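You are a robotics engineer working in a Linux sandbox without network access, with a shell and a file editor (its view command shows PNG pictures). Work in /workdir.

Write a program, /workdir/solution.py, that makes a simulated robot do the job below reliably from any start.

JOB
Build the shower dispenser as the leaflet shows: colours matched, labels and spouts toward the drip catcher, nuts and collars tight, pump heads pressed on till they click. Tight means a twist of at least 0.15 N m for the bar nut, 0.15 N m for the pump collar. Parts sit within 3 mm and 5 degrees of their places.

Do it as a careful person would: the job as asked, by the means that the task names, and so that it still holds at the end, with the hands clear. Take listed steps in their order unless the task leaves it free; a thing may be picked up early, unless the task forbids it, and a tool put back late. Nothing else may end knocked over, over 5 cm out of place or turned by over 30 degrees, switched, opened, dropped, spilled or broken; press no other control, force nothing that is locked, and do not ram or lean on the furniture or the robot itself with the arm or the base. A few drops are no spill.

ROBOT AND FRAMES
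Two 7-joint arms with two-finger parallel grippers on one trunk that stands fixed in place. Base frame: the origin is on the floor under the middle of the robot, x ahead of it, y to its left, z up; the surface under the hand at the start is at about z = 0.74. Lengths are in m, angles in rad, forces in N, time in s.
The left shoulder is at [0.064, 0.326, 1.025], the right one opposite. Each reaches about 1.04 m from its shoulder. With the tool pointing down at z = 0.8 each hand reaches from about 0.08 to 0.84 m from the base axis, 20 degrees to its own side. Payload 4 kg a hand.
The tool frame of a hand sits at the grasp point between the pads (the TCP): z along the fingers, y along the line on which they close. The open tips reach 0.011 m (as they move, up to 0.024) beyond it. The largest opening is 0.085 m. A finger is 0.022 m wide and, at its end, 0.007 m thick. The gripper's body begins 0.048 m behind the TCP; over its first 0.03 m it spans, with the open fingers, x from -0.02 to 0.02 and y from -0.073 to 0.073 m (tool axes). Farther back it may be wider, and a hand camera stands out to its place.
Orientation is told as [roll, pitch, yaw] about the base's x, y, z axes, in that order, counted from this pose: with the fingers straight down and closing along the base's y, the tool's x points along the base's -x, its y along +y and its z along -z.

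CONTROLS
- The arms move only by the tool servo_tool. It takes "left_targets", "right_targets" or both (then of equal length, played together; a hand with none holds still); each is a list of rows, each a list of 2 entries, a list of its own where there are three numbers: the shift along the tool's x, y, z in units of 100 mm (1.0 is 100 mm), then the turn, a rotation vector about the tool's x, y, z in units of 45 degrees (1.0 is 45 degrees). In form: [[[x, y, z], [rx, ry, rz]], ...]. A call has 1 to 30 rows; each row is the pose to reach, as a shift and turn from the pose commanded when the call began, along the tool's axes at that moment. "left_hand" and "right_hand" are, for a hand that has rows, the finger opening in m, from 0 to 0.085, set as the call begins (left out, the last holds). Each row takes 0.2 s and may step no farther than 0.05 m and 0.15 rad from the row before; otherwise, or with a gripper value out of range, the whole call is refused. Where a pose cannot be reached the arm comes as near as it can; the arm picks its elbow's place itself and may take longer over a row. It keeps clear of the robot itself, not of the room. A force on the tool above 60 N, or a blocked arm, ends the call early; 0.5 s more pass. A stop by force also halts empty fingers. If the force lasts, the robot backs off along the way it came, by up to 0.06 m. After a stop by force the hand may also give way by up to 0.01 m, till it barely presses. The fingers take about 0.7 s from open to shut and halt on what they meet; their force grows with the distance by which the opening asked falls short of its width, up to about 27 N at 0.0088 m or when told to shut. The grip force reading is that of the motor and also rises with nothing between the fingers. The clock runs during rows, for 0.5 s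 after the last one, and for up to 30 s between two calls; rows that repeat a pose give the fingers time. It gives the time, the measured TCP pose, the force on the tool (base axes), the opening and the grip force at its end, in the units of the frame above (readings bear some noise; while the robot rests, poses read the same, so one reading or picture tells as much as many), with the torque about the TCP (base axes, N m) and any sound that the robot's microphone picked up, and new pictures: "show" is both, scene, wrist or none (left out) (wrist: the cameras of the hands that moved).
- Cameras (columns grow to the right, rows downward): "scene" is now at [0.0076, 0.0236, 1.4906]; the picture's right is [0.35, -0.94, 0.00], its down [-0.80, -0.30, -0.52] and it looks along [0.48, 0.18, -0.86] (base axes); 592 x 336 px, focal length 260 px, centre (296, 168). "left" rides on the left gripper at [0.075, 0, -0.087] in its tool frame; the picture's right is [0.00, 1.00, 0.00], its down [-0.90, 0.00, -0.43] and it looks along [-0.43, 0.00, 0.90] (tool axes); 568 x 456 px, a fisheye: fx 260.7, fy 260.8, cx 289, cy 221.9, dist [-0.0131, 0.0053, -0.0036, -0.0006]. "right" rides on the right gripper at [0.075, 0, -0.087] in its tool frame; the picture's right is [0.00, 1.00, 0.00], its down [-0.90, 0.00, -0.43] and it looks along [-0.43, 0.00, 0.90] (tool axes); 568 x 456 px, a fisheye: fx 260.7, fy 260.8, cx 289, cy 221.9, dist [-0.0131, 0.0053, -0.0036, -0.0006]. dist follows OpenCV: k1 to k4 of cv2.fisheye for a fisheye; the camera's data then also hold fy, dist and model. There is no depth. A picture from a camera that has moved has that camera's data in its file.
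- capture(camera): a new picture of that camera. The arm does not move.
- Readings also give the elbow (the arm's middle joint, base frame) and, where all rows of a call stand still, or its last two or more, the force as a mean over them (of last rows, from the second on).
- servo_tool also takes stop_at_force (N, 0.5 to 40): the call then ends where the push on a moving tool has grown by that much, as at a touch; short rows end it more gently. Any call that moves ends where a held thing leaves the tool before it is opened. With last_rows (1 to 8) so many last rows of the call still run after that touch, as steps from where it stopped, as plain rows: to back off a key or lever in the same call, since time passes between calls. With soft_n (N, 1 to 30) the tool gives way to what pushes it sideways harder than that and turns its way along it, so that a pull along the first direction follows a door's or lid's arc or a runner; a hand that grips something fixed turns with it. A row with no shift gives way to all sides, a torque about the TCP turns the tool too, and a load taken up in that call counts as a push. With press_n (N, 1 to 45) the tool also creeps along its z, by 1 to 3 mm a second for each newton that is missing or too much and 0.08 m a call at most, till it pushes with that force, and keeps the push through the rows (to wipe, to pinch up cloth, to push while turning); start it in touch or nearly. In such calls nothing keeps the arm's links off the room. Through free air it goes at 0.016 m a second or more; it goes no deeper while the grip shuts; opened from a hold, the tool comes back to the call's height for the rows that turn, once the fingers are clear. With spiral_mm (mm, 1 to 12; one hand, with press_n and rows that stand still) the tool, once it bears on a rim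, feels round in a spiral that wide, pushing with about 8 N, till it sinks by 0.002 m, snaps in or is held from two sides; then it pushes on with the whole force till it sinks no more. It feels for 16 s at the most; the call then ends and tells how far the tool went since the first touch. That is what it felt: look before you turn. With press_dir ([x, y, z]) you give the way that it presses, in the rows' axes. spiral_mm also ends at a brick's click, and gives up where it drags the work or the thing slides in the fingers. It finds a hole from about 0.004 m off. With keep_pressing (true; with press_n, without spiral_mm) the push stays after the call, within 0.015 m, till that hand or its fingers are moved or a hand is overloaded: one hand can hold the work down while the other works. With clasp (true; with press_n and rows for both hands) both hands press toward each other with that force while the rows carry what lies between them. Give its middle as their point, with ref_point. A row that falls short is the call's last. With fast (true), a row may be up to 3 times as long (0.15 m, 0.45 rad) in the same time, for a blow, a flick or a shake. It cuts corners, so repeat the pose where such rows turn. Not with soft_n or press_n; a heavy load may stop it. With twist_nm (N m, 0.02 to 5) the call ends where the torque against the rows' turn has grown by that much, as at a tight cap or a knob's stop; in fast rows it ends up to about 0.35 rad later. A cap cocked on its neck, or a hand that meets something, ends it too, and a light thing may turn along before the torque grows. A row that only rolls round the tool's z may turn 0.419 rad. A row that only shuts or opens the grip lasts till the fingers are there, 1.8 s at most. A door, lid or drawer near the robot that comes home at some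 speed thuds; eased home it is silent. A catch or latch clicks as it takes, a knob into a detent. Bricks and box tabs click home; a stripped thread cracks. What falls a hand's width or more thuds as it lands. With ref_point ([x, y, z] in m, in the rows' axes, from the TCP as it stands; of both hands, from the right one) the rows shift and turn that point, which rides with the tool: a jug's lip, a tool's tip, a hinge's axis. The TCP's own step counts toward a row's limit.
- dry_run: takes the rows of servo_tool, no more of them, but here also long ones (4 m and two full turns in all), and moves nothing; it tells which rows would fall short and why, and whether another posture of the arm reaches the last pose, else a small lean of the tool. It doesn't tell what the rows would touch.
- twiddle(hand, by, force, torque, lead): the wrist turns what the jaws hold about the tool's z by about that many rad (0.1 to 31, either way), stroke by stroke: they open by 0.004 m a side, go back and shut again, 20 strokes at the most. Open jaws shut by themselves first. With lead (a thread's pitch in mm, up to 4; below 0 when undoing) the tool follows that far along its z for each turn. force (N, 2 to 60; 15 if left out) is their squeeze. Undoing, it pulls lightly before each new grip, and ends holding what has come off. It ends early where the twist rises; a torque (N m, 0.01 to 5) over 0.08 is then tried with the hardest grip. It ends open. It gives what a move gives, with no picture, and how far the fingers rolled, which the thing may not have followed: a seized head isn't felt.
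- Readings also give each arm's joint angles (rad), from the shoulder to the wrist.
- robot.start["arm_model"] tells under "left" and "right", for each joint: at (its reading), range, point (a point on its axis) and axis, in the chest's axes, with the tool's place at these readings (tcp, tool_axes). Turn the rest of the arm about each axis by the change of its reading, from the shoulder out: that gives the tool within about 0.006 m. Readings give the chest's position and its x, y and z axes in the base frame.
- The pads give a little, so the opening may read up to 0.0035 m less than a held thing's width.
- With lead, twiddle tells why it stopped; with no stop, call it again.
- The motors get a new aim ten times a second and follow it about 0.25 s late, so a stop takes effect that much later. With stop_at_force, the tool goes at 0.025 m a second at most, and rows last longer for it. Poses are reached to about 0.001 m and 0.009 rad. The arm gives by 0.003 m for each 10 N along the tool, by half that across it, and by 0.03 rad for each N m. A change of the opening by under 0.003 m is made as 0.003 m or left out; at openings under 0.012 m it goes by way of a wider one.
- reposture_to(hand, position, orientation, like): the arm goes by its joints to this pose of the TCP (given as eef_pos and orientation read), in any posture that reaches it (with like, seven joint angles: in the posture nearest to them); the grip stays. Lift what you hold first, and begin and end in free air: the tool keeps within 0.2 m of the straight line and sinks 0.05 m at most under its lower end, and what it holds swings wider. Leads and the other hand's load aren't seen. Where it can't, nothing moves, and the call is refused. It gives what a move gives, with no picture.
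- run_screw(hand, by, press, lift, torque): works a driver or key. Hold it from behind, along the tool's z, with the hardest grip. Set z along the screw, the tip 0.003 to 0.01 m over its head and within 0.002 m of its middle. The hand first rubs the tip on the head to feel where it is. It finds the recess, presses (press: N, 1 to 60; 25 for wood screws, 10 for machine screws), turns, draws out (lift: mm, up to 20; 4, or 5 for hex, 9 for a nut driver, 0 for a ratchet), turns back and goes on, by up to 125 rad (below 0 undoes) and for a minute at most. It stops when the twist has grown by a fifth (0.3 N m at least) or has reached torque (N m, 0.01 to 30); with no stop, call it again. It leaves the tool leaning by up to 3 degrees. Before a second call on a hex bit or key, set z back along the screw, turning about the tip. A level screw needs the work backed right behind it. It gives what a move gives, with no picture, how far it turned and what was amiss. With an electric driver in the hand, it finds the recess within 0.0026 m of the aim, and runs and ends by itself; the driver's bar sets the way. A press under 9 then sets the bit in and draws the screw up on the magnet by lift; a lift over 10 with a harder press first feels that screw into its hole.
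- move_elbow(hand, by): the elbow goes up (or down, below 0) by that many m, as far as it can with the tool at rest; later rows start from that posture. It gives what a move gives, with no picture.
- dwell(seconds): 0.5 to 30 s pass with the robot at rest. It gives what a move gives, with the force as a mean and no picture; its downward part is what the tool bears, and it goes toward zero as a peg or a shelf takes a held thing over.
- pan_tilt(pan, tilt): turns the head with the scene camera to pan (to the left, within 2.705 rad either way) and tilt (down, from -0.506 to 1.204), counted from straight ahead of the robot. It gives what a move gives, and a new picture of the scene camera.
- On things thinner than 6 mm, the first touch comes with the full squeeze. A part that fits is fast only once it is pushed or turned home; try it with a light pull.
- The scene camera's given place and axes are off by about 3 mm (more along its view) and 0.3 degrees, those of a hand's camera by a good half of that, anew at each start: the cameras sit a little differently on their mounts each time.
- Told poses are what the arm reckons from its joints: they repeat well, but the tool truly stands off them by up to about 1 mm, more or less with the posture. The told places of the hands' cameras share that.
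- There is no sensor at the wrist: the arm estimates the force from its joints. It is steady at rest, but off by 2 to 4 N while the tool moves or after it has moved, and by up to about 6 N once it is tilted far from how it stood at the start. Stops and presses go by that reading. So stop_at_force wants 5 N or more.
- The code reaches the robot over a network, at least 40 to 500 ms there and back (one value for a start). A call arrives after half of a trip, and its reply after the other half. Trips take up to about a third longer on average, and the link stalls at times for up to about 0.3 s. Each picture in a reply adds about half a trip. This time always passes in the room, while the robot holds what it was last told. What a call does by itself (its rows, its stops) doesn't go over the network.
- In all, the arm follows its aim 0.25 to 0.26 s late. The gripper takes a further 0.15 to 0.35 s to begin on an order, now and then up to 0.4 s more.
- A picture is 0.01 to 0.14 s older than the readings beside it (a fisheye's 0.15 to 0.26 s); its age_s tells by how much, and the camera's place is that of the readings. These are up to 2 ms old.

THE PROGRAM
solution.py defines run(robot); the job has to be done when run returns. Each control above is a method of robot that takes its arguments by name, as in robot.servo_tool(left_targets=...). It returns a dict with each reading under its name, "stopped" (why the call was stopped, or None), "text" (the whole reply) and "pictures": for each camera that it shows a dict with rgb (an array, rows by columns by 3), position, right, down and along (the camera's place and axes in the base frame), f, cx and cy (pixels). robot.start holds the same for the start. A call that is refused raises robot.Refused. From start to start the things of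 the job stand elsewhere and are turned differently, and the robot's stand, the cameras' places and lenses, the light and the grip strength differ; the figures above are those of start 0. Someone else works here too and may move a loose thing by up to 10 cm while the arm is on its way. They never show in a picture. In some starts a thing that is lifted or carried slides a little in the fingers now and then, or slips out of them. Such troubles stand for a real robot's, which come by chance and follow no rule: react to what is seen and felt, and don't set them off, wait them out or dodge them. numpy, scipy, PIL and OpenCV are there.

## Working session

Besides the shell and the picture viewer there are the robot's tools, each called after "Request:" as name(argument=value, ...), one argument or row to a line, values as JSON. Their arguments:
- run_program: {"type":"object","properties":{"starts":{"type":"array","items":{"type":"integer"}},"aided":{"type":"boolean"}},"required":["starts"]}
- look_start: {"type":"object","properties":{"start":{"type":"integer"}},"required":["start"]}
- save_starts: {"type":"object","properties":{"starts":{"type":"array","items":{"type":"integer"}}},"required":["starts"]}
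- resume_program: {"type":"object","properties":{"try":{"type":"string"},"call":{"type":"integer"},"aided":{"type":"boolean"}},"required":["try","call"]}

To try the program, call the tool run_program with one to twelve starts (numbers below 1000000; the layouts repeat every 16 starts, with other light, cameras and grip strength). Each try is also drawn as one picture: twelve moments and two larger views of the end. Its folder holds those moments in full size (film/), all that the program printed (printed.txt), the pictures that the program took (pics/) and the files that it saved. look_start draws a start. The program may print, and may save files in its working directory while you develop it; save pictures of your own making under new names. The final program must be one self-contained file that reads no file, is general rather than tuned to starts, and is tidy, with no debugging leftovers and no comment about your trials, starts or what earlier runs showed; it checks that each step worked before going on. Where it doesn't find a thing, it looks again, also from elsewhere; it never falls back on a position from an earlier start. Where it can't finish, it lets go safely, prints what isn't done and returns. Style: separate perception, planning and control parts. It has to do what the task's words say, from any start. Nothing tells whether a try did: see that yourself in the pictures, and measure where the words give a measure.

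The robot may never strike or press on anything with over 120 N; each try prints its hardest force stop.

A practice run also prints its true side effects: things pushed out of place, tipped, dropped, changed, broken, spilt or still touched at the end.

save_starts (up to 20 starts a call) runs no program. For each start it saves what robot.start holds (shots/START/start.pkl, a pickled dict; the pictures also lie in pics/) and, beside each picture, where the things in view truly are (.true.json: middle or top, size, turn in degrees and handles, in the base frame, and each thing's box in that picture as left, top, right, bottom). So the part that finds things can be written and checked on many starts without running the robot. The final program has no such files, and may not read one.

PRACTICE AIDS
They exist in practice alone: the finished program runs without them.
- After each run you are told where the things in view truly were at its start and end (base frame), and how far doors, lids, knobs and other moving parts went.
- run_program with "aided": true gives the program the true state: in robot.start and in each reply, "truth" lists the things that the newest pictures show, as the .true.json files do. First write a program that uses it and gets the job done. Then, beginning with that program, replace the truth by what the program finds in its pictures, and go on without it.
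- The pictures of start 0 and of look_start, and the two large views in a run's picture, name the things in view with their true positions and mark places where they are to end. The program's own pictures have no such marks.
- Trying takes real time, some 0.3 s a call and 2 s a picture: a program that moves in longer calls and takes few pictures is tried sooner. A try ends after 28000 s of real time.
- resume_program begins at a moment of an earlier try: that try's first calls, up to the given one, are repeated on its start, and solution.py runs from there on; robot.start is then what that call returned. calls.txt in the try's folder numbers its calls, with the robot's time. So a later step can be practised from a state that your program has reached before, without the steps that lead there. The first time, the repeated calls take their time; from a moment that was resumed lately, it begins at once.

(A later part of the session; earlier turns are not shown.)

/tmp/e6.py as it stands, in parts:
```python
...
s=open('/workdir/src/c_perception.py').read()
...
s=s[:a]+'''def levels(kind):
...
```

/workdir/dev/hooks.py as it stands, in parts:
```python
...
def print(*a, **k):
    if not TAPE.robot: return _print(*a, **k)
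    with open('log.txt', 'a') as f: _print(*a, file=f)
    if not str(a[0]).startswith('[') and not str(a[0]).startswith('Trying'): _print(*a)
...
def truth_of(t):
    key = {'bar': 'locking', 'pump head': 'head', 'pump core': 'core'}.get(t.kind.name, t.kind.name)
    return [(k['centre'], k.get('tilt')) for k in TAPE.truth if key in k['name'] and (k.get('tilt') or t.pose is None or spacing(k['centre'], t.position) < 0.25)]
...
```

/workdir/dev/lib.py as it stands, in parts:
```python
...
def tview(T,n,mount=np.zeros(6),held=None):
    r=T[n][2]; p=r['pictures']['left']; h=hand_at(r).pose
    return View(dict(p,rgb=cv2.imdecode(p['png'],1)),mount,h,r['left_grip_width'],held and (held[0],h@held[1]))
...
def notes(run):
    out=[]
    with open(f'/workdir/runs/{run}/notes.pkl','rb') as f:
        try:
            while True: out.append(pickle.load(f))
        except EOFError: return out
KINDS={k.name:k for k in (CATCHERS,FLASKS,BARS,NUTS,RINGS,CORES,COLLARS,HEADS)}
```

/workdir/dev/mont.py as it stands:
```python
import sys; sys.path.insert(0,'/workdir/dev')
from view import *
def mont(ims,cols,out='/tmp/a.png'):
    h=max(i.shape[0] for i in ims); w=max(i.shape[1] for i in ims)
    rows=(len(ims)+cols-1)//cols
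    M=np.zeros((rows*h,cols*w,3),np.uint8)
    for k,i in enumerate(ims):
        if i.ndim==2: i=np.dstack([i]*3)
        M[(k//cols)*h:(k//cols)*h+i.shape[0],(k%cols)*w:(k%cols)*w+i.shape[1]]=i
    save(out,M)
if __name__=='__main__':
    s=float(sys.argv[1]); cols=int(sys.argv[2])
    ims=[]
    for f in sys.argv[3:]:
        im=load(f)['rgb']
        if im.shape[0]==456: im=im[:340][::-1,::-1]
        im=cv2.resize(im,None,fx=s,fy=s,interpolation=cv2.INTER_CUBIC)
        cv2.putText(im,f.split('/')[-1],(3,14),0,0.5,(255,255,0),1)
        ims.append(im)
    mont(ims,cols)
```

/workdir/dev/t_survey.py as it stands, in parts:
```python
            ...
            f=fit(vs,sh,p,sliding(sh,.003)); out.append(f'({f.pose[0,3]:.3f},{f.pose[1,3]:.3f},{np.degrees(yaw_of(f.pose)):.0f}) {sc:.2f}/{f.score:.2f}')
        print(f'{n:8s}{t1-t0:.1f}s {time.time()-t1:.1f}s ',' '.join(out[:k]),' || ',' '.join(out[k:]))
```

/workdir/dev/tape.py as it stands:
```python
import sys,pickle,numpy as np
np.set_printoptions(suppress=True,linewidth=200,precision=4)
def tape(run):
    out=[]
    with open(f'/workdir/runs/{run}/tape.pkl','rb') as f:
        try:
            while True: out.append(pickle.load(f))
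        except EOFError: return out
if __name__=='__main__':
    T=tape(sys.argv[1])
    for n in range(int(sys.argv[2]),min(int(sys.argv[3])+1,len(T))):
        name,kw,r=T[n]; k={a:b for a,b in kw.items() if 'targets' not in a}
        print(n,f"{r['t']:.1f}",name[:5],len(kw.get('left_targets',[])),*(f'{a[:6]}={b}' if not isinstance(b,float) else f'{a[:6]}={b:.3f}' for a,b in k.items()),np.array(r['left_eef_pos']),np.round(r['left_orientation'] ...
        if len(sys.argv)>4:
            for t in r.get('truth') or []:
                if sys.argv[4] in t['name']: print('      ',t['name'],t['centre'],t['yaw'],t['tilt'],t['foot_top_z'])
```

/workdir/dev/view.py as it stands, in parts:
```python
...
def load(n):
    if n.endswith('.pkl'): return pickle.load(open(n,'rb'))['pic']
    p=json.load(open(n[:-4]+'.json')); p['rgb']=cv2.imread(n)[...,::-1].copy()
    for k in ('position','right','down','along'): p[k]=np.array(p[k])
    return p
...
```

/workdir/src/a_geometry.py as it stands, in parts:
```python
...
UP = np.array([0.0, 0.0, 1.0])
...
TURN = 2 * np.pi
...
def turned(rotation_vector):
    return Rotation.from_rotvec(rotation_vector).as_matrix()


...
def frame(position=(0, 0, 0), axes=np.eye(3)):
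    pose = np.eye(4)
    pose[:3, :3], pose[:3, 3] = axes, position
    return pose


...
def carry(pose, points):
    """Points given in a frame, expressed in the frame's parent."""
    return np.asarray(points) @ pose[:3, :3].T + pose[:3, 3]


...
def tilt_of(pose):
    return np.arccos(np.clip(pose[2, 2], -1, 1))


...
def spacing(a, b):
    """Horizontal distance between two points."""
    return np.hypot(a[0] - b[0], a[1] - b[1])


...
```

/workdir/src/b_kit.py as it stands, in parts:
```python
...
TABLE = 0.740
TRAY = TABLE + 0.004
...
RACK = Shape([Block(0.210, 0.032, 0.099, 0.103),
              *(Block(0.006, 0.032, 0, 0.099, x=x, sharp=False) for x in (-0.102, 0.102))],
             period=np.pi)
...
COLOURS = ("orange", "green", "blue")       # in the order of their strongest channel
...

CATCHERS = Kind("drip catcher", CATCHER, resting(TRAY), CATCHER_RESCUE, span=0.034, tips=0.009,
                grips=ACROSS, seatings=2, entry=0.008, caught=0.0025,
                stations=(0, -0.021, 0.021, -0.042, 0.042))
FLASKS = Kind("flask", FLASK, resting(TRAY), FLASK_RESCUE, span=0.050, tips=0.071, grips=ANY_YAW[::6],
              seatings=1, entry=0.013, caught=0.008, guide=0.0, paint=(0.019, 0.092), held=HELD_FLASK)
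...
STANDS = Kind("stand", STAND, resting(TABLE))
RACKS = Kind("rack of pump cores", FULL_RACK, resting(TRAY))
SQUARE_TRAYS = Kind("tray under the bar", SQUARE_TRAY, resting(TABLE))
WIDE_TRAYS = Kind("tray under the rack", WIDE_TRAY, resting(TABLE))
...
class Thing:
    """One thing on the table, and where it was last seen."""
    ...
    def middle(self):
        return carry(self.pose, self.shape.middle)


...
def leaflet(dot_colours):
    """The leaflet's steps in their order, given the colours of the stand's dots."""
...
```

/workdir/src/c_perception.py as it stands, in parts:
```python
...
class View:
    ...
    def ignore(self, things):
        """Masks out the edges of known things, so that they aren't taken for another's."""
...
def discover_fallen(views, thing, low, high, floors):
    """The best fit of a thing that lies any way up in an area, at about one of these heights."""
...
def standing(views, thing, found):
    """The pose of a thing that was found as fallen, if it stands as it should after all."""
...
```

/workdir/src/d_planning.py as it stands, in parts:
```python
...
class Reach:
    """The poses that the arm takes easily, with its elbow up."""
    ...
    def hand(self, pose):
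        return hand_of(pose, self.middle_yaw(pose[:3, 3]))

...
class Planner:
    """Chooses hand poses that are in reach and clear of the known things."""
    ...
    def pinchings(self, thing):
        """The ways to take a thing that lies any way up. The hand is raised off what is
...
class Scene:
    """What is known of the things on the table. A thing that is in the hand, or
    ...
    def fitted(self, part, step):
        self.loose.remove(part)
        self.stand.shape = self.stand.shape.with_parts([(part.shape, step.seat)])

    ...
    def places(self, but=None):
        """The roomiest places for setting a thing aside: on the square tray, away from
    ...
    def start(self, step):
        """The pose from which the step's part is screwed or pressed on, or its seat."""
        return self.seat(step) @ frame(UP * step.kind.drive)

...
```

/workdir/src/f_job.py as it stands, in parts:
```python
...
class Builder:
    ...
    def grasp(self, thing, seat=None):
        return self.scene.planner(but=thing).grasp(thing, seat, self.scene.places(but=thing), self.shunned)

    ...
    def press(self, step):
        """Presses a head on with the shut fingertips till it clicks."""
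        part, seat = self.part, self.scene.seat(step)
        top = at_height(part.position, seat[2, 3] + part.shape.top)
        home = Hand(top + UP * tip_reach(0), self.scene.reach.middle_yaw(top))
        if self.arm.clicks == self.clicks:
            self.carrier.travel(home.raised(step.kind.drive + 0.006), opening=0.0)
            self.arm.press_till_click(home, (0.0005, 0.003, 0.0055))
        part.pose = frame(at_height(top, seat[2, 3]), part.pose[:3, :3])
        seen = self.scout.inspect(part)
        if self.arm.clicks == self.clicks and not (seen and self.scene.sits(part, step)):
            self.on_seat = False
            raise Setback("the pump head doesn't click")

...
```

```bash
cd /workdir; cat > /tmp/t50.py <<'E'
from lib import *
NAME={'pump head':'head','pump core':'core','collar':'collar','nut':'nut','ring':'ring','drip catcher':'catcher','bar':'locking','flask':'flask'}
ALL=dict(KINDS, **{k.name:k for k in (STANDS,RACKS)})
for run in sys.argv[1].split(','):
  T=tape(run); N=notes(run); mount=N[0][2]['mount']
  inv=[Thing(ALL[n],c,p) for n,c,p in N[0][2]['things']]
  for t in inv:
    if t.kind is RACKS: t.shape=RACK
  R=Reach(np.array([.06,.33,1.025]))
  for tag,n,k in N:
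    if tag!='drop' or (len(sys.argv)>2 and NAME[k['kind']] not in sys.argv[2]): continue
    kind=KINDS[k['kind']]; views=[tview(T,c,mount) for c in k['calls']]; t0=time.time(); c=k['centre']
    known=[t for t in inv if t.kind in (STANDS,RACKS) or (t.kind is not kind and ['pump head','pump core','collar','nut','ring','drip catcher','bar','flask'].index(t.kind.name)>['pump head','pump core','collar','nut','ring','drip catcher','bar','flask'].index(kind.name))]
    for v in views: v.ignore(known)
    thing=Thing(kind,k['colour'])
    size=kind.rescue.solid.radius
    f=discover_fallen(views,thing,c[:2]-.12-size,c[:2]+.12+size,[TRAY+.003,TABLE+.117] if size<.04 else [TRAY+.003]); t1=time.time()
    print(run[-2:],n,kind.name,f'{t1-t0:.1f}s',[(t['centre'],t['tilt']) for t in T[n][2]['truth'] if NAME[k['kind']] in t['name'] and spacing(t['centre'],c)<.2])
    if not f: print('     none'); continue
    thing.pose=f.pose; lv=standing(views,thing,f); thing.fallen=lv is None
    if lv is not None: thing.pose=lv
    S=Scene(R); S.stand=[t for t in inv if t.kind is STANDS][0]
    step=[s for s in leaflet(COLOURS) if s.kind is kind][0]
    P=Planner(R,known); g=P.grasp(thing,S.start(step),[np.array([.45,.85,TABLE]),np.array([.38,.85,TABLE])])
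    print('     ',thing.middle.round(3),f'tilt {np.degrees(tilt_of(f.pose)):.0f} score {f.score:.2f} seen {f.seen:.2f} fallen',thing.fallen,f'cost {g.cost:.1f} {time.time()-t1:.1f}s', g.load and R.hand(g.pose)[1:])
E
dev/py /tmp/t50.py 025_start48 > /tmp/o1 2>&1 & dev/py /tmp/t50.py 025_start52 > /tmp/o2 2>&1; wait; cat /tmp/o1 /tmp/o2 | sed 's/np.float64//g' | cut -c1-200
```

```text
48 39 pump head 24.5s [([0.438, 0.064, 0.753], 42)]
      [0.439 0.063 0.751] tilt 40 score 0.65 seen 1.70 fallen True cost inf 0.6s None
48 53 pump head 23.4s [([0.438, 0.064, 0.753], 42)]
      [ 0.467 -0.034  0.756] tilt 178 score 0.70 seen 1.93 fallen True cost 32.1 0.9s ((3.2206394348155047), (0.29991895485990994), (-0.02396137074121185))
48 67 pump head 23.4s [([0.438, 0.064, 0.753], 42)]
      [0.545 0.185 0.753] tilt 178 score 0.73 seen 1.95 fallen True cost 26.1 1.4s ((3.137580540416982), (0.869775550444924), (0.030176681950703887))
48 79 pump core 10.9s [([0.401, 0.195, 0.779], 112)]
      [0.403 0.195 0.781] tilt 112 score 0.75 seen 1.33 fallen True cost inf 0.9s None
48 91 pump core 10.9s [([0.401, 0.219, 0.77], 99), ([0.441, 0.16, 0.761], 79)]
      [0.402 0.219 0.772] tilt 99 score 0.77 seen 1.31 fallen True cost inf 0.8s None
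48 103 pump core 9.7s [([0.401, 0.219, 0.77], 99), ([0.442, 0.162, 0.761], 80), ([0.508, 0.151, 0.749], 84)]
      [0.403 0.22  0.773] tilt 99 score 0.78 seen 1.22 fallen True cost inf 1.2s None
48 117 collar 6.6s [([0.392, 0.047, 0.753], 0)]
      [0.393 0.047 0.753] tilt 3 score 0.85 seen 3.25 fallen False cost 0.0 1.8s ((2.355681361983869), (0.0), (0.0))
48 131 collar 6.6s [([0.395, 0.106, 0.757], 86)]
      [0.369 0.104 0.755] tilt 158 score 0.53 seen 4.06 fallen True cost 32.6 6.8s ((4.7819358792651965), (0.2996748375717262), (0.04799690768506104))
48 145 collar 6.0s [([0.395, 0.106, 0.757], 86)]
      [0.402 0.035 0.753] tilt 3 score 0.86 seen 3.25 fallen False cost 0.0 1.3s ((2.357025945119735), (0.0), (0.0))
48 160 nut 7.6s [([0.328, -0.074, 0.75], 0), ([0.392, -0.147, 0.75], 0)]
      [ 0.329 -0.074  0.75 ] tilt 1 score 0.89 seen 2.28 fallen False cost 2.9 1.0s ((1.4866727792239232), (0.6000000000000001), (-1.1102230246251565e-16))
48 174 nut 6.7s [([0.427, 0.077, 0.754], 162)]
      [0.428 0.076 0.75 ] tilt 20 score 0.78 seen 2.99 fallen False cost 0.1 1.0s ((2.2316778149816416), (0.0), (0.0))
48 189 ring 7.7s [([0.345, 0.071, 0.756], 3), ([0.326, 0.046, 0.748], 0)]
      [0.346 0.07  0.758] tilt 5 score 0.91 seen 3.60 fallen True cost 10.6 6.2s ((1.047106516971339), (4.440892098500626e-16), (0.004041143537479197))
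48 203 drip catcher 32.0s [([0.417, 0.439, 0.767], 168)]
      [0.418 0.438 0.765] tilt 168 score 0.86 seen 1.96 fallen True cost 31.9 1.8s ((4.520979769910494), (-2.220446049250313e-16), (0.16448148460544143))
48 217 bar 24.8s [([0.356, 0.491, 0.759], 5)]
      [0.356 0.491 0.758] tilt 5 score 0.92 seen 2.38 fallen True cost 12.2 4.4s ((4.617190029943097), (0.0), (-0.020573879169204723))
48 231 flask 21.4s [([0.541, 0.478, 0.774], 86)]
      [0.541 0.477 0.775] tilt 85 score 0.83 seen 1.52 fallen True cost inf 5.3s None
48 247 flask 20.4s [([0.543, 0.478, 0.774], 85), ([0.372, 0.494, 0.789], 91), ([0.506, 0.569, 0.808], 0)]
      [0.373 0.494 0.788] tilt 90 score 0.71 seen 1.53 fallen True cost inf 4.7s None
48 263 flask 19.5s [([0.543, 0.478, 0.774], 85), ([0.372, 0.494, 0.789], 91), ([0.455, 0.418, 0.814], 8)]
      [0.456 0.418 0.815] tilt 9 score 0.76 seen 1.58 fallen True cost inf 8.3s None
52 39 pump head 23.8s [([0.459, -0.023, 0.755], 3)]
      [ 0.46  -0.022  0.754] tilt 9 score 0.73 seen 1.69 fallen False cost 1.3 0.9s ((3.1858306759346275), (0.3500000000000001), (0.0))
52 53 pump head 23.5s [([0.567, 0.053, 0.751], 3)]
      [0.567 0.054 0.75 ] tilt 7 score 0.72 seen 1.67 fallen False cost 0.9 0.6s ((5.159819878446197), (0.050000000000000044), (0.0))
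52 67 pump head 21.1s [([0.567, 0.053, 0.751], 4)]
      [0.477 0.004 0.757] tilt 176 score 0.73 seen 1.97 fallen True cost 33.2 1.3s ((2.49733697445924), (0.5988142995294234), (-0.07132084936405025))
52 79 pump core 11.0s [([0.543, -0.01, 0.812], 0), ([0.513, 0.239, 0.77], 99)]
      [0.64  0.113 0.76 ] tilt 94 score 0.47 seen 1.31 fallen True cost 22.2 3.1s ((4.633419517966512), (0.2999999497466206), (-0.0005966585425301041))
52 91 pump core 11.0s [([0.509, 0.129, 0.771], 89), ([0.513, 0.239, 0.77], 99)]
      [0.508 0.129 0.771] tilt 88 score 0.73 seen 1.27 fallen True cost inf 1.6s None
52 103 pump core 10.4s [([0.509, 0.129, 0.771], 89), ([0.429, 0.028, 0.753], 84)]
      [0.428 0.029 0.753] tilt 84 score 0.72 seen 1.44 fallen True cost 23.1 1.9s ((3.0396876676939186), (0.5999997312397616), (-0.0010739780934028165))
52 125 collar 7.8s [([0.429, 0.138, 0.764], 12)]
      [0.428 0.139 0.765] tilt 11 score 0.85 seen 3.25 fallen True cost 11.1 6.6s ((3.157271481902109), (0.29996774684196725), (0.015115806173836566))
52 139 collar 6.2s [([0.429, 0.138, 0.764], 12)]
      [0.439 0.063 0.761] tilt 1 score 0.87 seen 3.02 fallen True cost 10.3 6.1s ((3.14156722004477), (0.0), (-0.02174369833636325))
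52 153 collar 7.7s [([0.429, 0.138, 0.764], 12)]
      [ 0.424 -0.043  0.753] tilt 1 score 0.88 seen 3.25 fallen False cost 0.0 1.4s ((2.356240797542161), (0.0), (0.0))
52 168 nut 7.4s [([0.359, -0.12, 0.75], 0), ([0.399, -0.185, 0.75], 0)]
      [ 0.359 -0.119  0.75 ] tilt 3 score 0.90 seen 2.59 fallen False cost 0.6 1.0s ((3.2278118345918565), (0.0), (0.0))
52 182 nut 6.5s [([0.359, -0.12, 0.75], 0), ([0.459, -0.068, 0.75], 180)]
      [ 0.359 -0.12   0.75 ] tilt 0 score 0.87 seen 2.48 fallen False cost 0.3 1.2s ((3.4033912806140023), (0.0), (0.0))
52 197 ring 5.7s [([0.293, 0.074, 0.744], 0), ([0.324, 0.004, 0.748], 0)]
      [0.292 0.074 0.744] tilt 1 score 0.87 seen 3.60 fallen False cost 0.0 1.0s ((2.3136157309363248), (0.0), (0.0))
52 211 drip catcher 31.8s [([0.414, 0.421, 0.758], 3)]
      [0.413 0.421 0.758] tilt 177 score 0.85 seen 1.98 fallen True cost 31.2 2.6s ((4.4238616750652255), (0.0), (-0.02131351943138604))
52 225 bar 27.1s [([0.395, 0.485, 0.766], 173)]
      [0.394 0.486 0.764] tilt 6 score 0.79 seen 2.23 fallen True cost 12.6 1.3s ((3.098887940491468), (0.0), (0.06902738837127154))
52 239 flask 20.9s [([0.458, 0.438, 0.793], 69)]
      [0.457 0.438 0.793] tilt 68 score 0.79 seen 1.58 fallen True cost inf 4.2s None
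52 253 flask 20.2s [([0.458, 0.439, 0.792], 70), ([0.611, 0.423, 0.765], 90), ([0.503, 0.533, 0.808], 0)]
      [0.61  0.424 0.764] tilt 90 score 0.71 seen 1.52 fallen True cost inf 7.6s None
52 271 flask 20.6s [([0.473, 0.442, 0.787], 72), ([0.613, 0.422, 0.765], 90), ([0.564, 0.517, 0.788], 71)]
      [0.562 0.518 0.787] tilt 72 score 0.76 seen 1.84 fallen True cost inf 6.8s None
```

```bash
cd /workdir; cat > /tmp/t51.py <<'E'
from lib import *
ALL=dict(KINDS, **{k.name:k for k in (STANDS,RACKS,SQUARE_TRAYS,WIDE_TRAYS)})
def scene(s):
    inv=[Thing(ALL[n],c,p) for n,c,p in pickle.load(open(f'/tmp/inv{s}.pkl','rb'))]
    R=Reach(np.array([.06,.33,1.025])); S=Scene(R)
    S.stand=[t for t in inv if t.kind is STANDS][0]; S.rack=[t for t in inv if t.kind is RACKS][0]; S.rack.shape=RACK
    S.trays=[t for t in inv if t.kind in (SQUARE_TRAYS,WIDE_TRAYS)]; S.loose=[t for t in inv if t.kind.rescue]
    R.back=0.03+max(carry(t.pose,t.shape.hull)[:,0].max() for t in inv)
    return S
if __name__=='__main__':
  S=scene(16); steps=leaflet(COLOURS); S.fitted([t for t in S.loose if t.kind is CATCHERS][0],steps[0])
  fl=[t for t in S.loose if t.kind is FLASKS]; print([t.position for t in fl],S.stand.position,S.trays[0].position)
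  t=fl[0]; print(np.array(S.places(t)))
  for xy in ((.45,.44),(.6,.43),(.3,.45),(.5,.75)):
    out=[]
    for yaw in np.arange(8)*TURN/8:
        ax=turned(UP*yaw)@turned([0,np.pi/2,0]); t.pose=frame(np.r_[xy,TABLE+.025]-ax@t.shape.middle,ax); t.fallen=True
        P=Planner(S.reach,[S.stand]); o=[g for g in P.pinchings(t) if np.isfinite(g.cost)]
        g=P.grasp(t,S.start(steps[1]),S.places(t))
        out.append(f'{len(o)}:{g.cost:.0f}'+(f'/{S.reach.hand(g.pose).pitch:.1f}' if g.load else ''))
    print(xy,out)
E
dev/py /tmp/t51.py
```

```text
[array([0.5058, 0.4845, 0.744 ]), array([0.5056, 0.6545, 0.744 ]), array([0.5056, 0.5696, 0.744 ])] [0.3938 0.272  0.74  ] [0.4298 0.5705 0.74  ]
[[0.3905 0.7806 0.741 ]
 [0.4605 0.7804 0.741 ]]
(0.45, 0.44) ['100:12/-0.7', '216:12/-0.7', '248:12/1.0', '171:12/1.0', '82:17/-0.5', '237:21/0.0', '233:17/-0.5', '147:22/0.0']
(0.6, 0.43) ['294:21/0.0', '338:14/-0.6', '406:12/1.0', '362:12/1.0', '294:12/0.9', '348:12/1.0', '408:12/1.0', '345:14/-0.6']
(0.3, 0.45) ['209:12/1.0', '265:12/-0.7', '302:12/1.0', '289:12/1.0', '203:21/0.0', '257:21/0.0', '292:12/1.0', '280:12/0.9']
(0.5, 0.75) ['298:14/-0.6', '289:21/0.0', '300:14/-0.6', '324:12/1.0', '304:12/1.0', '285:12/1.0', '309:12/1.0', '321:12/0.9']
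```

```bash
cd /workdir; dev/build
```

```text
(no output)
```

Request:
run_program(
  starts=[48,53,56,63],
  aided=true,
)

```text
start 48: the program ran to its end; ended at 2562 s after 751 calls; force stops 0; side effects: pd bar is still touched; picture: runs/027_start48/film.png
truly, at the start (base frame, m): dispenser stand middle [0.419, 0.263, 0.804], turned 69.0 degrees; drip catcher middle [0.416, 0.569, 0.753], turned -90.0 degrees; locking bar middle [0.341, 0.569, 0.76], turned -90.0 degrees; shampoo flask middle [0.506, 0.484, 0.808], turned -90.0 degrees; marker ring middle [0.327, -0.02, 0.748], turned -90.0 degrees; pump core middle [0.545, 0.02, 0.812], turned -90.0 degrees; conditioner flask middle [0.506, 0.654, 0.808], turned -90.0 degrees; marker ring middle [0.327, -0.085, 0.748], turned -90.0 degrees; pump core middle [0.545, -0.05, 0.812], turned -90.0 degrees; shower gel flask middle [0.506, 0.569, 0.808], turned -90.0 degrees; marker ring middle [0.327, 0.045, 0.748], turned -90.0 degrees; pump core middle [0.545, -0.12, 0.812], turned -90.0 degrees; bar nut middle [0.327, -0.148, 0.75], turned -90.0 degrees; bar nut middle [0.392, -0.148, 0.75], turned -90.0 degrees; pump collar middle [0.392, 0.045, 0.753], turned -90.0 degrees; pump head middle [0.46, 0.012, 0.755], turned -90.0 degrees
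truly, at the end (base frame, m): dispenser stand middle [0.419, 0.263, 0.804], turned 69.0 degrees; drip catcher middle [0.394, 0.777, 0.84], turned -26.0 degrees; locking bar middle [0.507, 0.603, 1.032], turned -150.0 degrees; shampoo flask middle [0.535, 0.405, 0.776], turned 69.0 degrees; marker ring middle [0.327, -0.02, 0.748], turned -90.0 degrees; pump core middle [0.545, 0.02, 0.812], turned -90.0 degrees; conditioner flask middle [0.394, 0.272, 0.816], turned 70.0 degrees; marker ring middle [0.327, -0.085, 0.748], turned -90.0 degrees; pump core middle [0.545, -0.05, 0.812], turned -90.0 degrees; shower gel flask middle [0.42, 0.34, 0.816], turned 69.0 degrees; marker ring middle [0.327, 0.045, 0.748], turned -90.0 degrees; pump core middle [0.545, -0.12, 0.812], turned -90.0 degrees; bar nut middle [0.327, -0.148, 0.75], turned -90.0 degrees; bar nut middle [0.392, -0.148, 0.75], turned -90.0 degrees; pump collar middle [0.392, 0.045, 0.753], turned -90.0 degrees; pump head middle [0.46, 0.012, 0.755], turned -90.0 degrees

start 53: the program ran to its end; ended at 2232 s after 643 calls; force stops 0; side effects: pd drip on the floor; picture: runs/027_start53/film.png
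truly, at the start (base frame, m): dispenser stand middle [0.463, 0.141, 0.804], turned -153.0 degrees; drip catcher middle [0.468, 0.455, 0.753], turned -90.0 degrees; locking bar middle [0.393, 0.455, 0.76], turned -90.0 degrees; shampoo flask middle [0.559, 0.371, 0.808], turned -90.0 degrees; marker ring middle [0.377, -0.12, 0.748], turned -90.0 degrees; pump core middle [0.595, -0.08, 0.812], turned -90.0 degrees; conditioner flask middle [0.558, 0.541, 0.808], turned -90.0 degrees; marker ring middle [0.377, -0.185, 0.748], turned -90.0 degrees; pump core middle [0.595, -0.15, 0.812], turned -90.0 degrees; shower gel flask middle [0.558, 0.456, 0.808], turned -90.0 degrees; marker ring middle [0.377, -0.055, 0.748], turned -90.0 degrees; pump core middle [0.595, -0.22, 0.812], turned -90.0 degrees; bar nut middle [0.377, -0.248, 0.75], turned -90.0 degrees; bar nut middle [0.442, -0.248, 0.75], turned -90.0 degrees; pump collar middle [0.442, -0.055, 0.753], turned -90.0 degrees; pump head middle [0.51, -0.088, 0.755], turned -90.0 degrees
truly, at the end (base frame, m): dispenser stand middle [0.463, 0.141, 0.804], turned -153.0 degrees; drip catcher middle [0.143, 0.275, 0.009], turned 12.0 degrees; locking bar middle [0.435, 0.009, 0.751], turned -172.0 degrees; shampoo flask middle [0.54, 0.149, 0.816], turned -153.0 degrees; marker ring middle [0.377, -0.12, 0.748], turned -90.0 degrees; pump core middle [0.595, -0.08, 0.812], turned -90.0 degrees; conditioner flask middle [0.475, 0.116, 0.816], turned -153.0 degrees; marker ring middle [0.377, -0.185, 0.748], turned -90.0 degrees; pump core middle [0.595, -0.15, 0.812], turned -90.0 degrees; shower gel flask middle [0.411, 0.085, 0.816], turned -153.0 degrees; marker ring middle [0.561, 0.388, 0.748], turned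 15.0 degrees; pump core middle [0.595, -0.22, 0.812], turned -90.0 degrees; bar nut middle [0.377, -0.248, 0.75], turned -90.0 degrees; bar nut middle [0.442, -0.248, 0.75], turned -90.0 degrees; pump collar middle [0.469, 0.527, 0.753], turned 0.0 degrees; pump head middle [0.51, -0.088, 0.755], turned -90.0 degrees

start 56: the program ran to its end; ended at 1322 s after 381 calls; force stops 0; side effects: pd flask2 is still touched; picture: runs/027_start56/film.png
truly, at the start (base frame, m): dispenser stand middle [0.394, 0.202, 0.804], turned -169.0 degrees; drip catcher middle [0.367, 0.47, 0.753], turned -89.0 degrees; locking bar middle [0.292, 0.469, 0.76], turned -89.0 degrees; shampoo flask middle [0.459, 0.386, 0.808], turned -89.0 degrees; marker ring middle [0.281, -0.112, 0.748], turned -91.0 degrees; pump core middle [0.5, -0.076, 0.812], turned -91.0 degrees; conditioner flask middle [0.456, 0.556, 0.808], turned -89.0 degrees; marker ring middle [0.28, -0.177, 0.748], turned -91.0 degrees; pump core middle [0.498, -0.146, 0.812], turned -91.0 degrees; shower gel flask middle [0.457, 0.471, 0.808], turned -89.0 degrees; marker ring middle [0.282, -0.047, 0.748], turned -91.0 degrees; pump core middle [0.497, -0.216, 0.812], turned -91.0 degrees; bar nut middle [0.279, -0.24, 0.75], turned -91.0 degrees; bar nut middle [0.344, -0.241, 0.75], turned -91.0 degrees; pump collar middle [0.347, -0.048, 0.753], turned -91.0 degrees; pump head middle [0.414, -0.082, 0.755], turned -91.0 degrees
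truly, at the end (base frame, m): dispenser stand middle [0.394, 0.202, 0.804], turned -169.0 degrees; drip catcher middle [0.342, 0.342, 0.759], turned -122.0 degrees; locking bar middle [0.274, 0.324, 0.756], turned -126.0 degrees; shampoo flask middle [0.47, 0.19, 0.816], turned -169.0 degrees; marker ring middle [0.281, -0.112, 0.748], turned -91.0 degrees; pump core middle [0.5, -0.076, 0.812], turned -91.0 degrees; conditioner flask middle [0.399, 0.176, 0.816], turned -169.0 degrees; marker ring middle [0.28, -0.177, 0.748], turned -91.0 degrees; pump core middle [0.498, -0.146, 0.812], turned -91.0 degrees; shower gel flask middle [0.188, 0.169, 0.765], turned -160.0 degrees; marker ring middle [0.282, -0.047, 0.748], turned -91.0 degrees; pump core middle [0.497, -0.216, 0.812], turned -91.0 degrees; bar nut middle [0.279, -0.24, 0.75], turned -91.0 degrees; bar nut middle [0.344, -0.241, 0.75], turned -91.0 degrees; pump collar middle [0.347, -0.048, 0.753], turned -91.0 degrees; pump head middle [0.414, -0.082, 0.755], turned -91.0 degrees

start 63: the program ran to its end; ended at 1834 s after 520 calls; force stops 0; side effects: none; picture: runs/027_start63/film.png
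truly, at the start (base frame, m): dispenser stand middle [0.516, 0.221, 0.804], turned -165.0 degrees; drip catcher middle [0.515, 0.541, 0.753], turned -87.0 degrees; locking bar middle [0.44, 0.537, 0.76], turned -87.0 degrees; shampoo flask middle [0.609, 0.46, 0.808], turned -87.0 degrees; marker ring middle [0.431, -0.058, 0.748], turned -94.0 degrees; pump core middle [0.651, -0.033, 0.812], turned -94.0 degrees; conditioner flask middle [0.601, 0.63, 0.808], turned -87.0 degrees; marker ring middle [0.426, -0.122, 0.748], turned -94.0 degrees; pump core middle [0.646, -0.103, 0.812], turned -94.0 degrees; shower gel flask middle [0.605, 0.545, 0.808], turned -87.0 degrees; marker ring middle [0.436, 0.007, 0.748], turned -94.0 degrees; pump core middle [0.641, -0.173, 0.812], turned -94.0 degrees; bar nut middle [0.422, -0.185, 0.75], turned -94.0 degrees; bar nut middle [0.487, -0.19, 0.75], turned -94.0 degrees; pump collar middle [0.5, 0.003, 0.753], turned -94.0 degrees; pump head middle [0.566, -0.035, 0.755], turned -94.0 degrees
truly, at the end (base frame, m): dispenser stand middle [0.516, 0.221, 0.804], turned -165.0 degrees; drip catcher middle [0.508, 0.256, 0.761], turned -165.0 degrees; locking bar middle [0.524, 0.195, 0.853], turned -165.0 degrees; shampoo flask middle [0.593, 0.213, 0.816], turned -165.0 degrees; marker ring middle [0.431, -0.058, 0.748], turned -94.0 degrees; pump core middle [0.651, -0.033, 0.812], turned -94.0 degrees; conditioner flask middle [0.524, 0.195, 0.816], turned -165.0 degrees; marker ring middle [0.426, -0.122, 0.748], turned -94.0 degrees; pump core middle [0.646, -0.103, 0.812], turned -94.0 degrees; shower gel flask middle [0.454, 0.177, 0.816], turned -165.0 degrees; marker ring middle [0.436, 0.007, 0.748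], turned -94.0 degrees; pump core middle [0.641, -0.173, 0.812], turned -94.0 degrees; bar nut middle [0.422, -0.185, 0.75], turned -94.0 degrees; bar nut middle [0.487, -0.19, 0.75], turned -94.0 degrees; pump collar middle [0.5, 0.003, 0.753], turned -94.0 degrees; pump head middle [0.566, -0.035, 0.755], turned -94.0 degrees
```

```bash
cd /workdir; cat > dev/rs <<'E'
#!/bin/bash
# recovery summary
grep -v -E "   (at|in hand|seat|inserted|measured|sits True|picked) |STEP" runs/$1/log.txt | sed -E 's/ +/ /g; s/ [0-9]+s\]/]/; s/Trying again: /TA /' | cut -c1-${2:-170}
E
chmod +x dev/rs; dev/rs 027_start48
```

```text
[24] mount [ 0.6 -1.6 0.1 -2.7 0.2 3.2] stand [0.3948 0.2718 0.74 ] 69.3
[34] DROP drip catcher share 0.15 at [0.4181 0.5458 0.9225]
TA the drip catcher slipped out of the fingers.
[45] fallen? 9 drip catcher [0.4148 0.4564 0.7678] tilt 172 score 0.86 seen 1.91 [([0.414, 0.457, 0.766], 8)]
[60] fallen? 4 drip catcher [0.4146 0.4562 0.7673] tilt 172 score 0.88 seen 1.98 [([0.414, 0.457, 0.766], 8)]
[60] searched True fallen True cpu 108
[63] grasp cost 32.2 blind False span 0.034 slack 0.020 tcp in thing [-38. 0. -3.1]
[73] put down at [0.4613 0.7796 0.7626] tilt 180 pitch 0.16 F [0.8 1. 0. ] cpu 110
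TA the drip catcher was set down for a better grip.
[83] fallen? 9 drip catcher [0.4617 0.7783 0.751 ] tilt 173 score 0.81 seen 2.02 [([0.461, 0.78, 0.749], 0)]
[98] fallen? 4 drip catcher [0.4617 0.7782 0.7503] tilt 171 score 0.79 seen 2.02 [([0.461, 0.78, 0.749], 0)]
[98] searched True fallen True cpu 166
[102] grasp cost 23.9 blind False span 0.034 slack 0.020 tcp in thing [-10.3 1.7 -7.7]
[112] put down at [0.3868 0.7874 0.841 ] tilt 90 pitch -0.57 F [1.7 0.9 0.9] cpu 171
TA the drip catcher was set down for a better grip.
[122] fallen? 9 drip catcher [0.3942 0.7796 0.8433] tilt 90 score 0.64 seen 2.09 [([0.394, 0.78, 0.84], 90)]
[126] fallen? 4 drip catcher [0.3958 0.7784 0.8392] tilt 89 score 0.54 seen 1.23 [([0.394, 0.78, 0.84], 90)]
[126] searched True fallen True cpu 226
[128] grasp cost 13.5 blind False span 0.034 slack 0.020 tcp in thing [-6.5 -0. 19.4]
[139] put down at [0.3913 0.7796 0.7474] tilt 0 pitch -0.55 F [3.2 0.4 0.9] cpu 233
TA the drip catcher was set down for a better grip.
[149] fallen? 9 drip catcher [0.3942 0.7798 0.7464] tilt 1 score 0.81 seen 2.79 [([0.393, 0.78, 0.749], 180)]
[164] fallen? 4 drip catcher [0.3937 0.78 0.7466] tilt 176 score 0.83 seen 2.02 [([0.393, 0.78, 0.749], 180)]
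[164] searched True fallen True cpu 272
[168] grasp cost 23.6 blind False span 0.034 slack 0.020 tcp in thing [10.3 0.9 -9.5]
[178] put down at [0.3868 0.7874 0.841 ] tilt 90 pitch -0.57 F [1. 1.1 0.9] cpu 277
TA the drip catcher was set down for a better grip.
[188] fallen? 9 drip catcher [0.3912 0.7805 0.8391] tilt 90 score 0.61 seen 2.18 [([0.39, 0.781, 0.84], 90)]
[192] fallen? 4 drip catcher [0.3916 0.7804 0.8301] tilt 89 score 0.61 seen 1.23 [([0.39, 0.781, 0.84], 90)]
[192] searched True fallen True cpu 329
[194] grasp cost 13.5 blind False span 0.034 slack 0.020 tcp in thing [ 6.4 0. 19.4]
[205] put down at [0.3913 0.7796 0.7471] tilt 0 pitch -0.55 F [ 3.2 1.1 -1. ] cpu 337
TA the drip catcher was set down for a better grip.
[215] fallen? 9 drip catcher [0.4028 0.7792 0.7514] tilt 173 score 0.74 seen 2.02 [([0.402, 0.78, 0.749], 0)]
[230] fallen? 4 drip catcher [0.4027 0.7788 0.7498] tilt 173 score 0.79 seen 2.02 [([0.402, 0.78, 0.749], 0)]
[230] searched True fallen True cpu 387
[234] grasp cost 23.7 blind False span 0.034 slack 0.020 tcp in thing [-10.3 1.1 -7.3]
[244] put down at [0.3868 0.7874 0.841 ] tilt 90 pitch -0.57 F [ 1.6 1.2 -0.4] cpu 390
TA the drip catcher was set down for a better grip.
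[254] fallen? 9 drip catcher [0.3928 0.78 0.8394] tilt 90 score 0.62 seen 2.17 [([0.393, 0.78, 0.84], 90)]
[258] fallen? 4 drip catcher [0.3941 0.7787 0.8377] tilt 90 score 0.59 seen 1.23 [([0.393, 0.78, 0.84], 90)]
[258] searched True fallen True cpu 439
[260] grasp cost 13.4 blind False span 0.034 slack 0.020 tcp in thing [-6.6 0. 19.3]
[271] put down at [0.3913 0.7796 0.7475] tilt 0 pitch -0.56 F [ 3.8 1.9 -1.7] cpu 446
TA the drip catcher was set down for a better grip.
[281] fallen? 9 drip catcher [0.3949 0.78 0.7453] tilt 178 score 0.83 seen 2.02 []
[296] fallen? 4 drip catcher [0.3952 0.7804 0.7463] tilt 175 score 0.84 seen 2.02 []
[296] searched True fallen True cpu 499
[300] grasp cost 24.5 blind False span 0.034 slack 0.020 tcp in thing [90.3 1. -9.7]
[310] put down at [0.3991 0.7751 0.841 ] tilt 90 pitch -0.57 F [ 3.7 0.6 -3.5] cpu 502
[310] RESULT FAILED drip catcher the drip catcher was set down for a better grip
[323] DROP flask share 0.39 at [0.463 0.4017 0.9821]
[324] ~ servo_tool thud None
TA the flask slipped out of the fingers.
[334] fallen? 9 flask [0.5339 0.4083 0.7752] tilt 91 score 0.84 seen 1.37 [([0.534, 0.408, 0.776], 90)]
[349] fallen? 4 flask [0.5336 0.4077 0.7766] tilt 89 score 0.79 seen 1.49 [([0.534, 0.408, 0.776], 90), ([0.506, 0.569, 0.808], 0)]
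[349] searched True fallen True cpu 541
TA there was no room to grasp the flask.
[359] fallen? 9 flask [0.5336 0.4078 0.7761] tilt 90 score 0.83 seen 1.43 [([0.534, 0.408, 0.776], 90), ([0.506, 0.569, 0.808], 0)]
[374] fallen? 4 flask [0.5336 0.4077 0.7765] tilt 89 score 0.78 seen 1.49 [([0.534, 0.408, 0.776], 90), ([0.506, 0.569, 0.808], 0)]
[374] searched True fallen True cpu 584
TA there was no room to grasp the flask.
[384] fallen? 9 flask [0.5338 0.4078 0.776 ] tilt 90 score 0.82 seen 1.41 [([0.534, 0.408, 0.776], 90), ([0.506, 0.569, 0.808], 0)]
[399] fallen? 4 flask [0.5335 0.4077 0.7765] tilt 89 score 0.79 seen 1.49 [([0.534, 0.408, 0.776], 90), ([0.506, 0.569, 0.808], 0)]
[399] searched True fallen True cpu 627
TA there was no room to grasp the flask.
[409] fallen? 9 flask [0.5338 0.4079 0.7762] tilt 91 score 0.82 seen 1.40 [([0.534, 0.408, 0.776], 90), ([0.506, 0.569, 0.808], 0)]
[424] fallen? 4 flask [0.5335 0.4077 0.7766] tilt 89 score 0.79 seen 1.48 [([0.534, 0.408, 0.776], 90), ([0.506, 0.569, 0.808], 0)]
[424] searched True fallen True cpu 672
TA there was no room to grasp the flask.
[434] fallen? 9 flask [0.5337 0.408 0.7762] tilt 91 score 0.83 seen 1.41 [([0.534, 0.408, 0.776], 90), ([0.506, 0.569, 0.808], 0)]
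[449] fallen? 4 flask [0.5336 0.4077 0.7765] tilt 89 score 0.79 seen 1.47 [([0.534, 0.408, 0.776], 90), ([0.506, 0.569, 0.808], 0)]
[449] searched True fallen True cpu 713
TA there was no room to grasp the flask.
[459] fallen? 9 flask [0.5338 0.4078 0.7754] tilt 90 score 0.84 seen 1.40 [([0.534, 0.408, 0.776], 90), ([0.506, 0.569, 0.808], 0)]
[474] fallen? 4 flask [0.5335 0.4076 0.7763] tilt 89 score 0.78 seen 1.49 [([0.534, 0.408, 0.776], 90), ([0.506, 0.569, 0.808], 0)]
[474] searched True fallen True cpu 754
TA there was no room to grasp the flask.
[484] fallen? 9 flask [0.5337 0.408 0.7761] tilt 91 score 0.83 seen 1.45 [([0.534, 0.408, 0.776], 90), ([0.506, 0.569, 0.808], 0)]
[499] fallen? 4 flask [0.5335 0.4078 0.7765] tilt 89 score 0.79 seen 1.49 [([0.534, 0.408, 0.776], 90), ([0.506, 0.569, 0.808], 0)]
[499] searched True fallen True cpu 798
TA there was no room to grasp the flask.
[509] fallen? 9 flask [0.5338 0.4079 0.7758] tilt 91 score 0.83 seen 1.42 [([0.534, 0.408, 0.776], 90), ([0.506, 0.569, 0.808], 0)]
[524] fallen? 4 flask [0.5335 0.4077 0.7765] tilt 89 score 0.78 seen 1.49 [([0.534, 0.408, 0.776], 90), ([0.506, 0.569, 0.808], 0)]
[524] searched True fallen True cpu 846
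[524] RESULT FAILED orange flask there was no room to grasp the flask
[537] DROP flask share 0.76 at [0.4414 0.4156 0.9824]
[538] ~ servo_tool thud None
TA the flask slipped out of the fingers.
[548] fallen? 9 flask [0.433 0.4831 0.7697] tilt 94 score 0.74 seen 1.49 [([0.534, 0.408, 0.776], 90), ([0.432, 0.483, 0.772], 95), ([0.506, 0.569, 0.808], 0)]
[563] fallen? 4 flask [0.4329 0.4821 0.7721] tilt 94 score 0.74 seen 1.50 [([0.534, 0.408, 0.776], 90), ([0.432, 0.483, 0.772], 95), ([0.506, 0.569, 0.808], 0)]
[563] searched True fallen True cpu 891
[566] grasp cost 12.8 blind False span 0.050 slack 0.020 tcp in thing [-0. 8.1 50.9]
[576] put down at [0.4613 0.7796 0.741 ] tilt 0 pitch 0.94 F [ 4.2 -0.9 -5.2] cpu 894
TA the flask was set down for a better grip.
[586] fallen? 9 flask [0.4613 0.7784 0.8036] tilt 1 score 0.66 seen 1.62 [([0.534, 0.408, 0.776], 90), ([0.462, 0.779, 0.804], 0), ([0.506, 0.569, 0.808], 0)]
[593] fallen? 4 flask [0.4622 0.779 0.8039] tilt 0 score 0.75 seen 1.60 [([0.534, 0.408, 0.776], 90), ([0.462, 0.779, 0.804], 0), ([0.506, 0.569, 0.808], 0)]
[593] searched True fallen False cpu 930
[621] RESULT ok green flask
[631] DROP flask share 0.50 at [0.4767 0.4897 0.9823]
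[632] ~ servo_tool thud None
TA the flask slipped out of the fingers.
[642] fallen? 9 flask [0.4526 0.4346 0.8067] tilt 37 score 0.75 seen 1.70 [([0.535, 0.405, 0.776], 91), ([0.394, 0.272, 0.816], 0), ([0.452, 0.435, 0.808], 36)]
[646] fallen? 4 flask [0.4529 0.4347 0.8076] tilt 37 score 0.72 seen 1.68 [([0.535, 0.405, 0.776], 91), ([0.394, 0.272, 0.816], 0), ([0.452, 0.435, 0.808], 36)]
[646] searched True fallen True cpu 973
[648] grasp cost 10.8 blind False span 0.050 slack 0.020 tcp in thing [-0. 3.3 89.5]
[658] put down at [0.5063 0.6046 0.745 ] tilt 0 pitch -0.34 F [ 2.3 -0.9 -2. ] cpu 978
TA the flask was set down for a better grip.
[668] fallen? 9 flask [0.5075 0.6043 0.8082] tilt 0 score 0.78 seen 1.64 [([0.535, 0.405, 0.776], 91), ([0.507, 0.605, 0.808], 0)]
[672] fallen? 4 flask [0.508 0.6042 0.8082] tilt 0 score 0.81 seen 1.62 [([0.535, 0.405, 0.776], 91), ([0.507, 0.605, 0.808], 0)]
[672] searched True fallen False cpu 1015
[695] RESULT ok blue flask
[704] DROP bar share 0.05 at [0.3458 0.5488 0.9146]
[705] ~ servo_tool thud None
TA the bar slipped out of the fingers.
[715] fallen? 9 bar [0.3526 0.4974 0.7584] tilt 5 score 0.87 seen 2.36 [([0.352, 0.498, 0.758], 4)]
[719] fallen? 4 bar [0.3528 0.4973 0.7583] tilt 5 score 0.92 seen 2.37 [([0.352, 0.498, 0.758], 4)]
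[719] searched True fallen True cpu 1065
[721] grasp cost 12.2 blind False span 0.044 slack 0.020 tcp in thing [-0.9 0. 15.9]
[731] put down at [0.5063 0.6046 0.7517] tilt 0 pitch 0.09 F [ 3.5 -0.4 -1.1] cpu 1071
TA the bar was set down for a better grip.
[741] fallen? 9 bar [0.5081 0.6041 0.7527] tilt 3 score 0.93 seen 2.35 [([0.507, 0.604, 0.753], 2)]
[745] fallen? 4 bar [0.5079 0.604 0.7523] tilt 3 score 0.91 seen 2.32 [([0.507, 0.604, 0.753], 2)]
[745] searched True fallen True cpu 1110
[747] grasp cost 13.6 blind False span 0.044 slack 0.020 tcp in thing [-64.2 0.2 20. ]
TA there is no room to set the bar down.
TA there is no room to set the bar down.
TA there is no room to set the bar down.
TA there is no room to set the bar down.
TA there is no room to set the bar down.
TA there is no room to set the bar down.
[750] RESULT FAILED bar there is no room to set the bar down
[751] END cpu 1115
```

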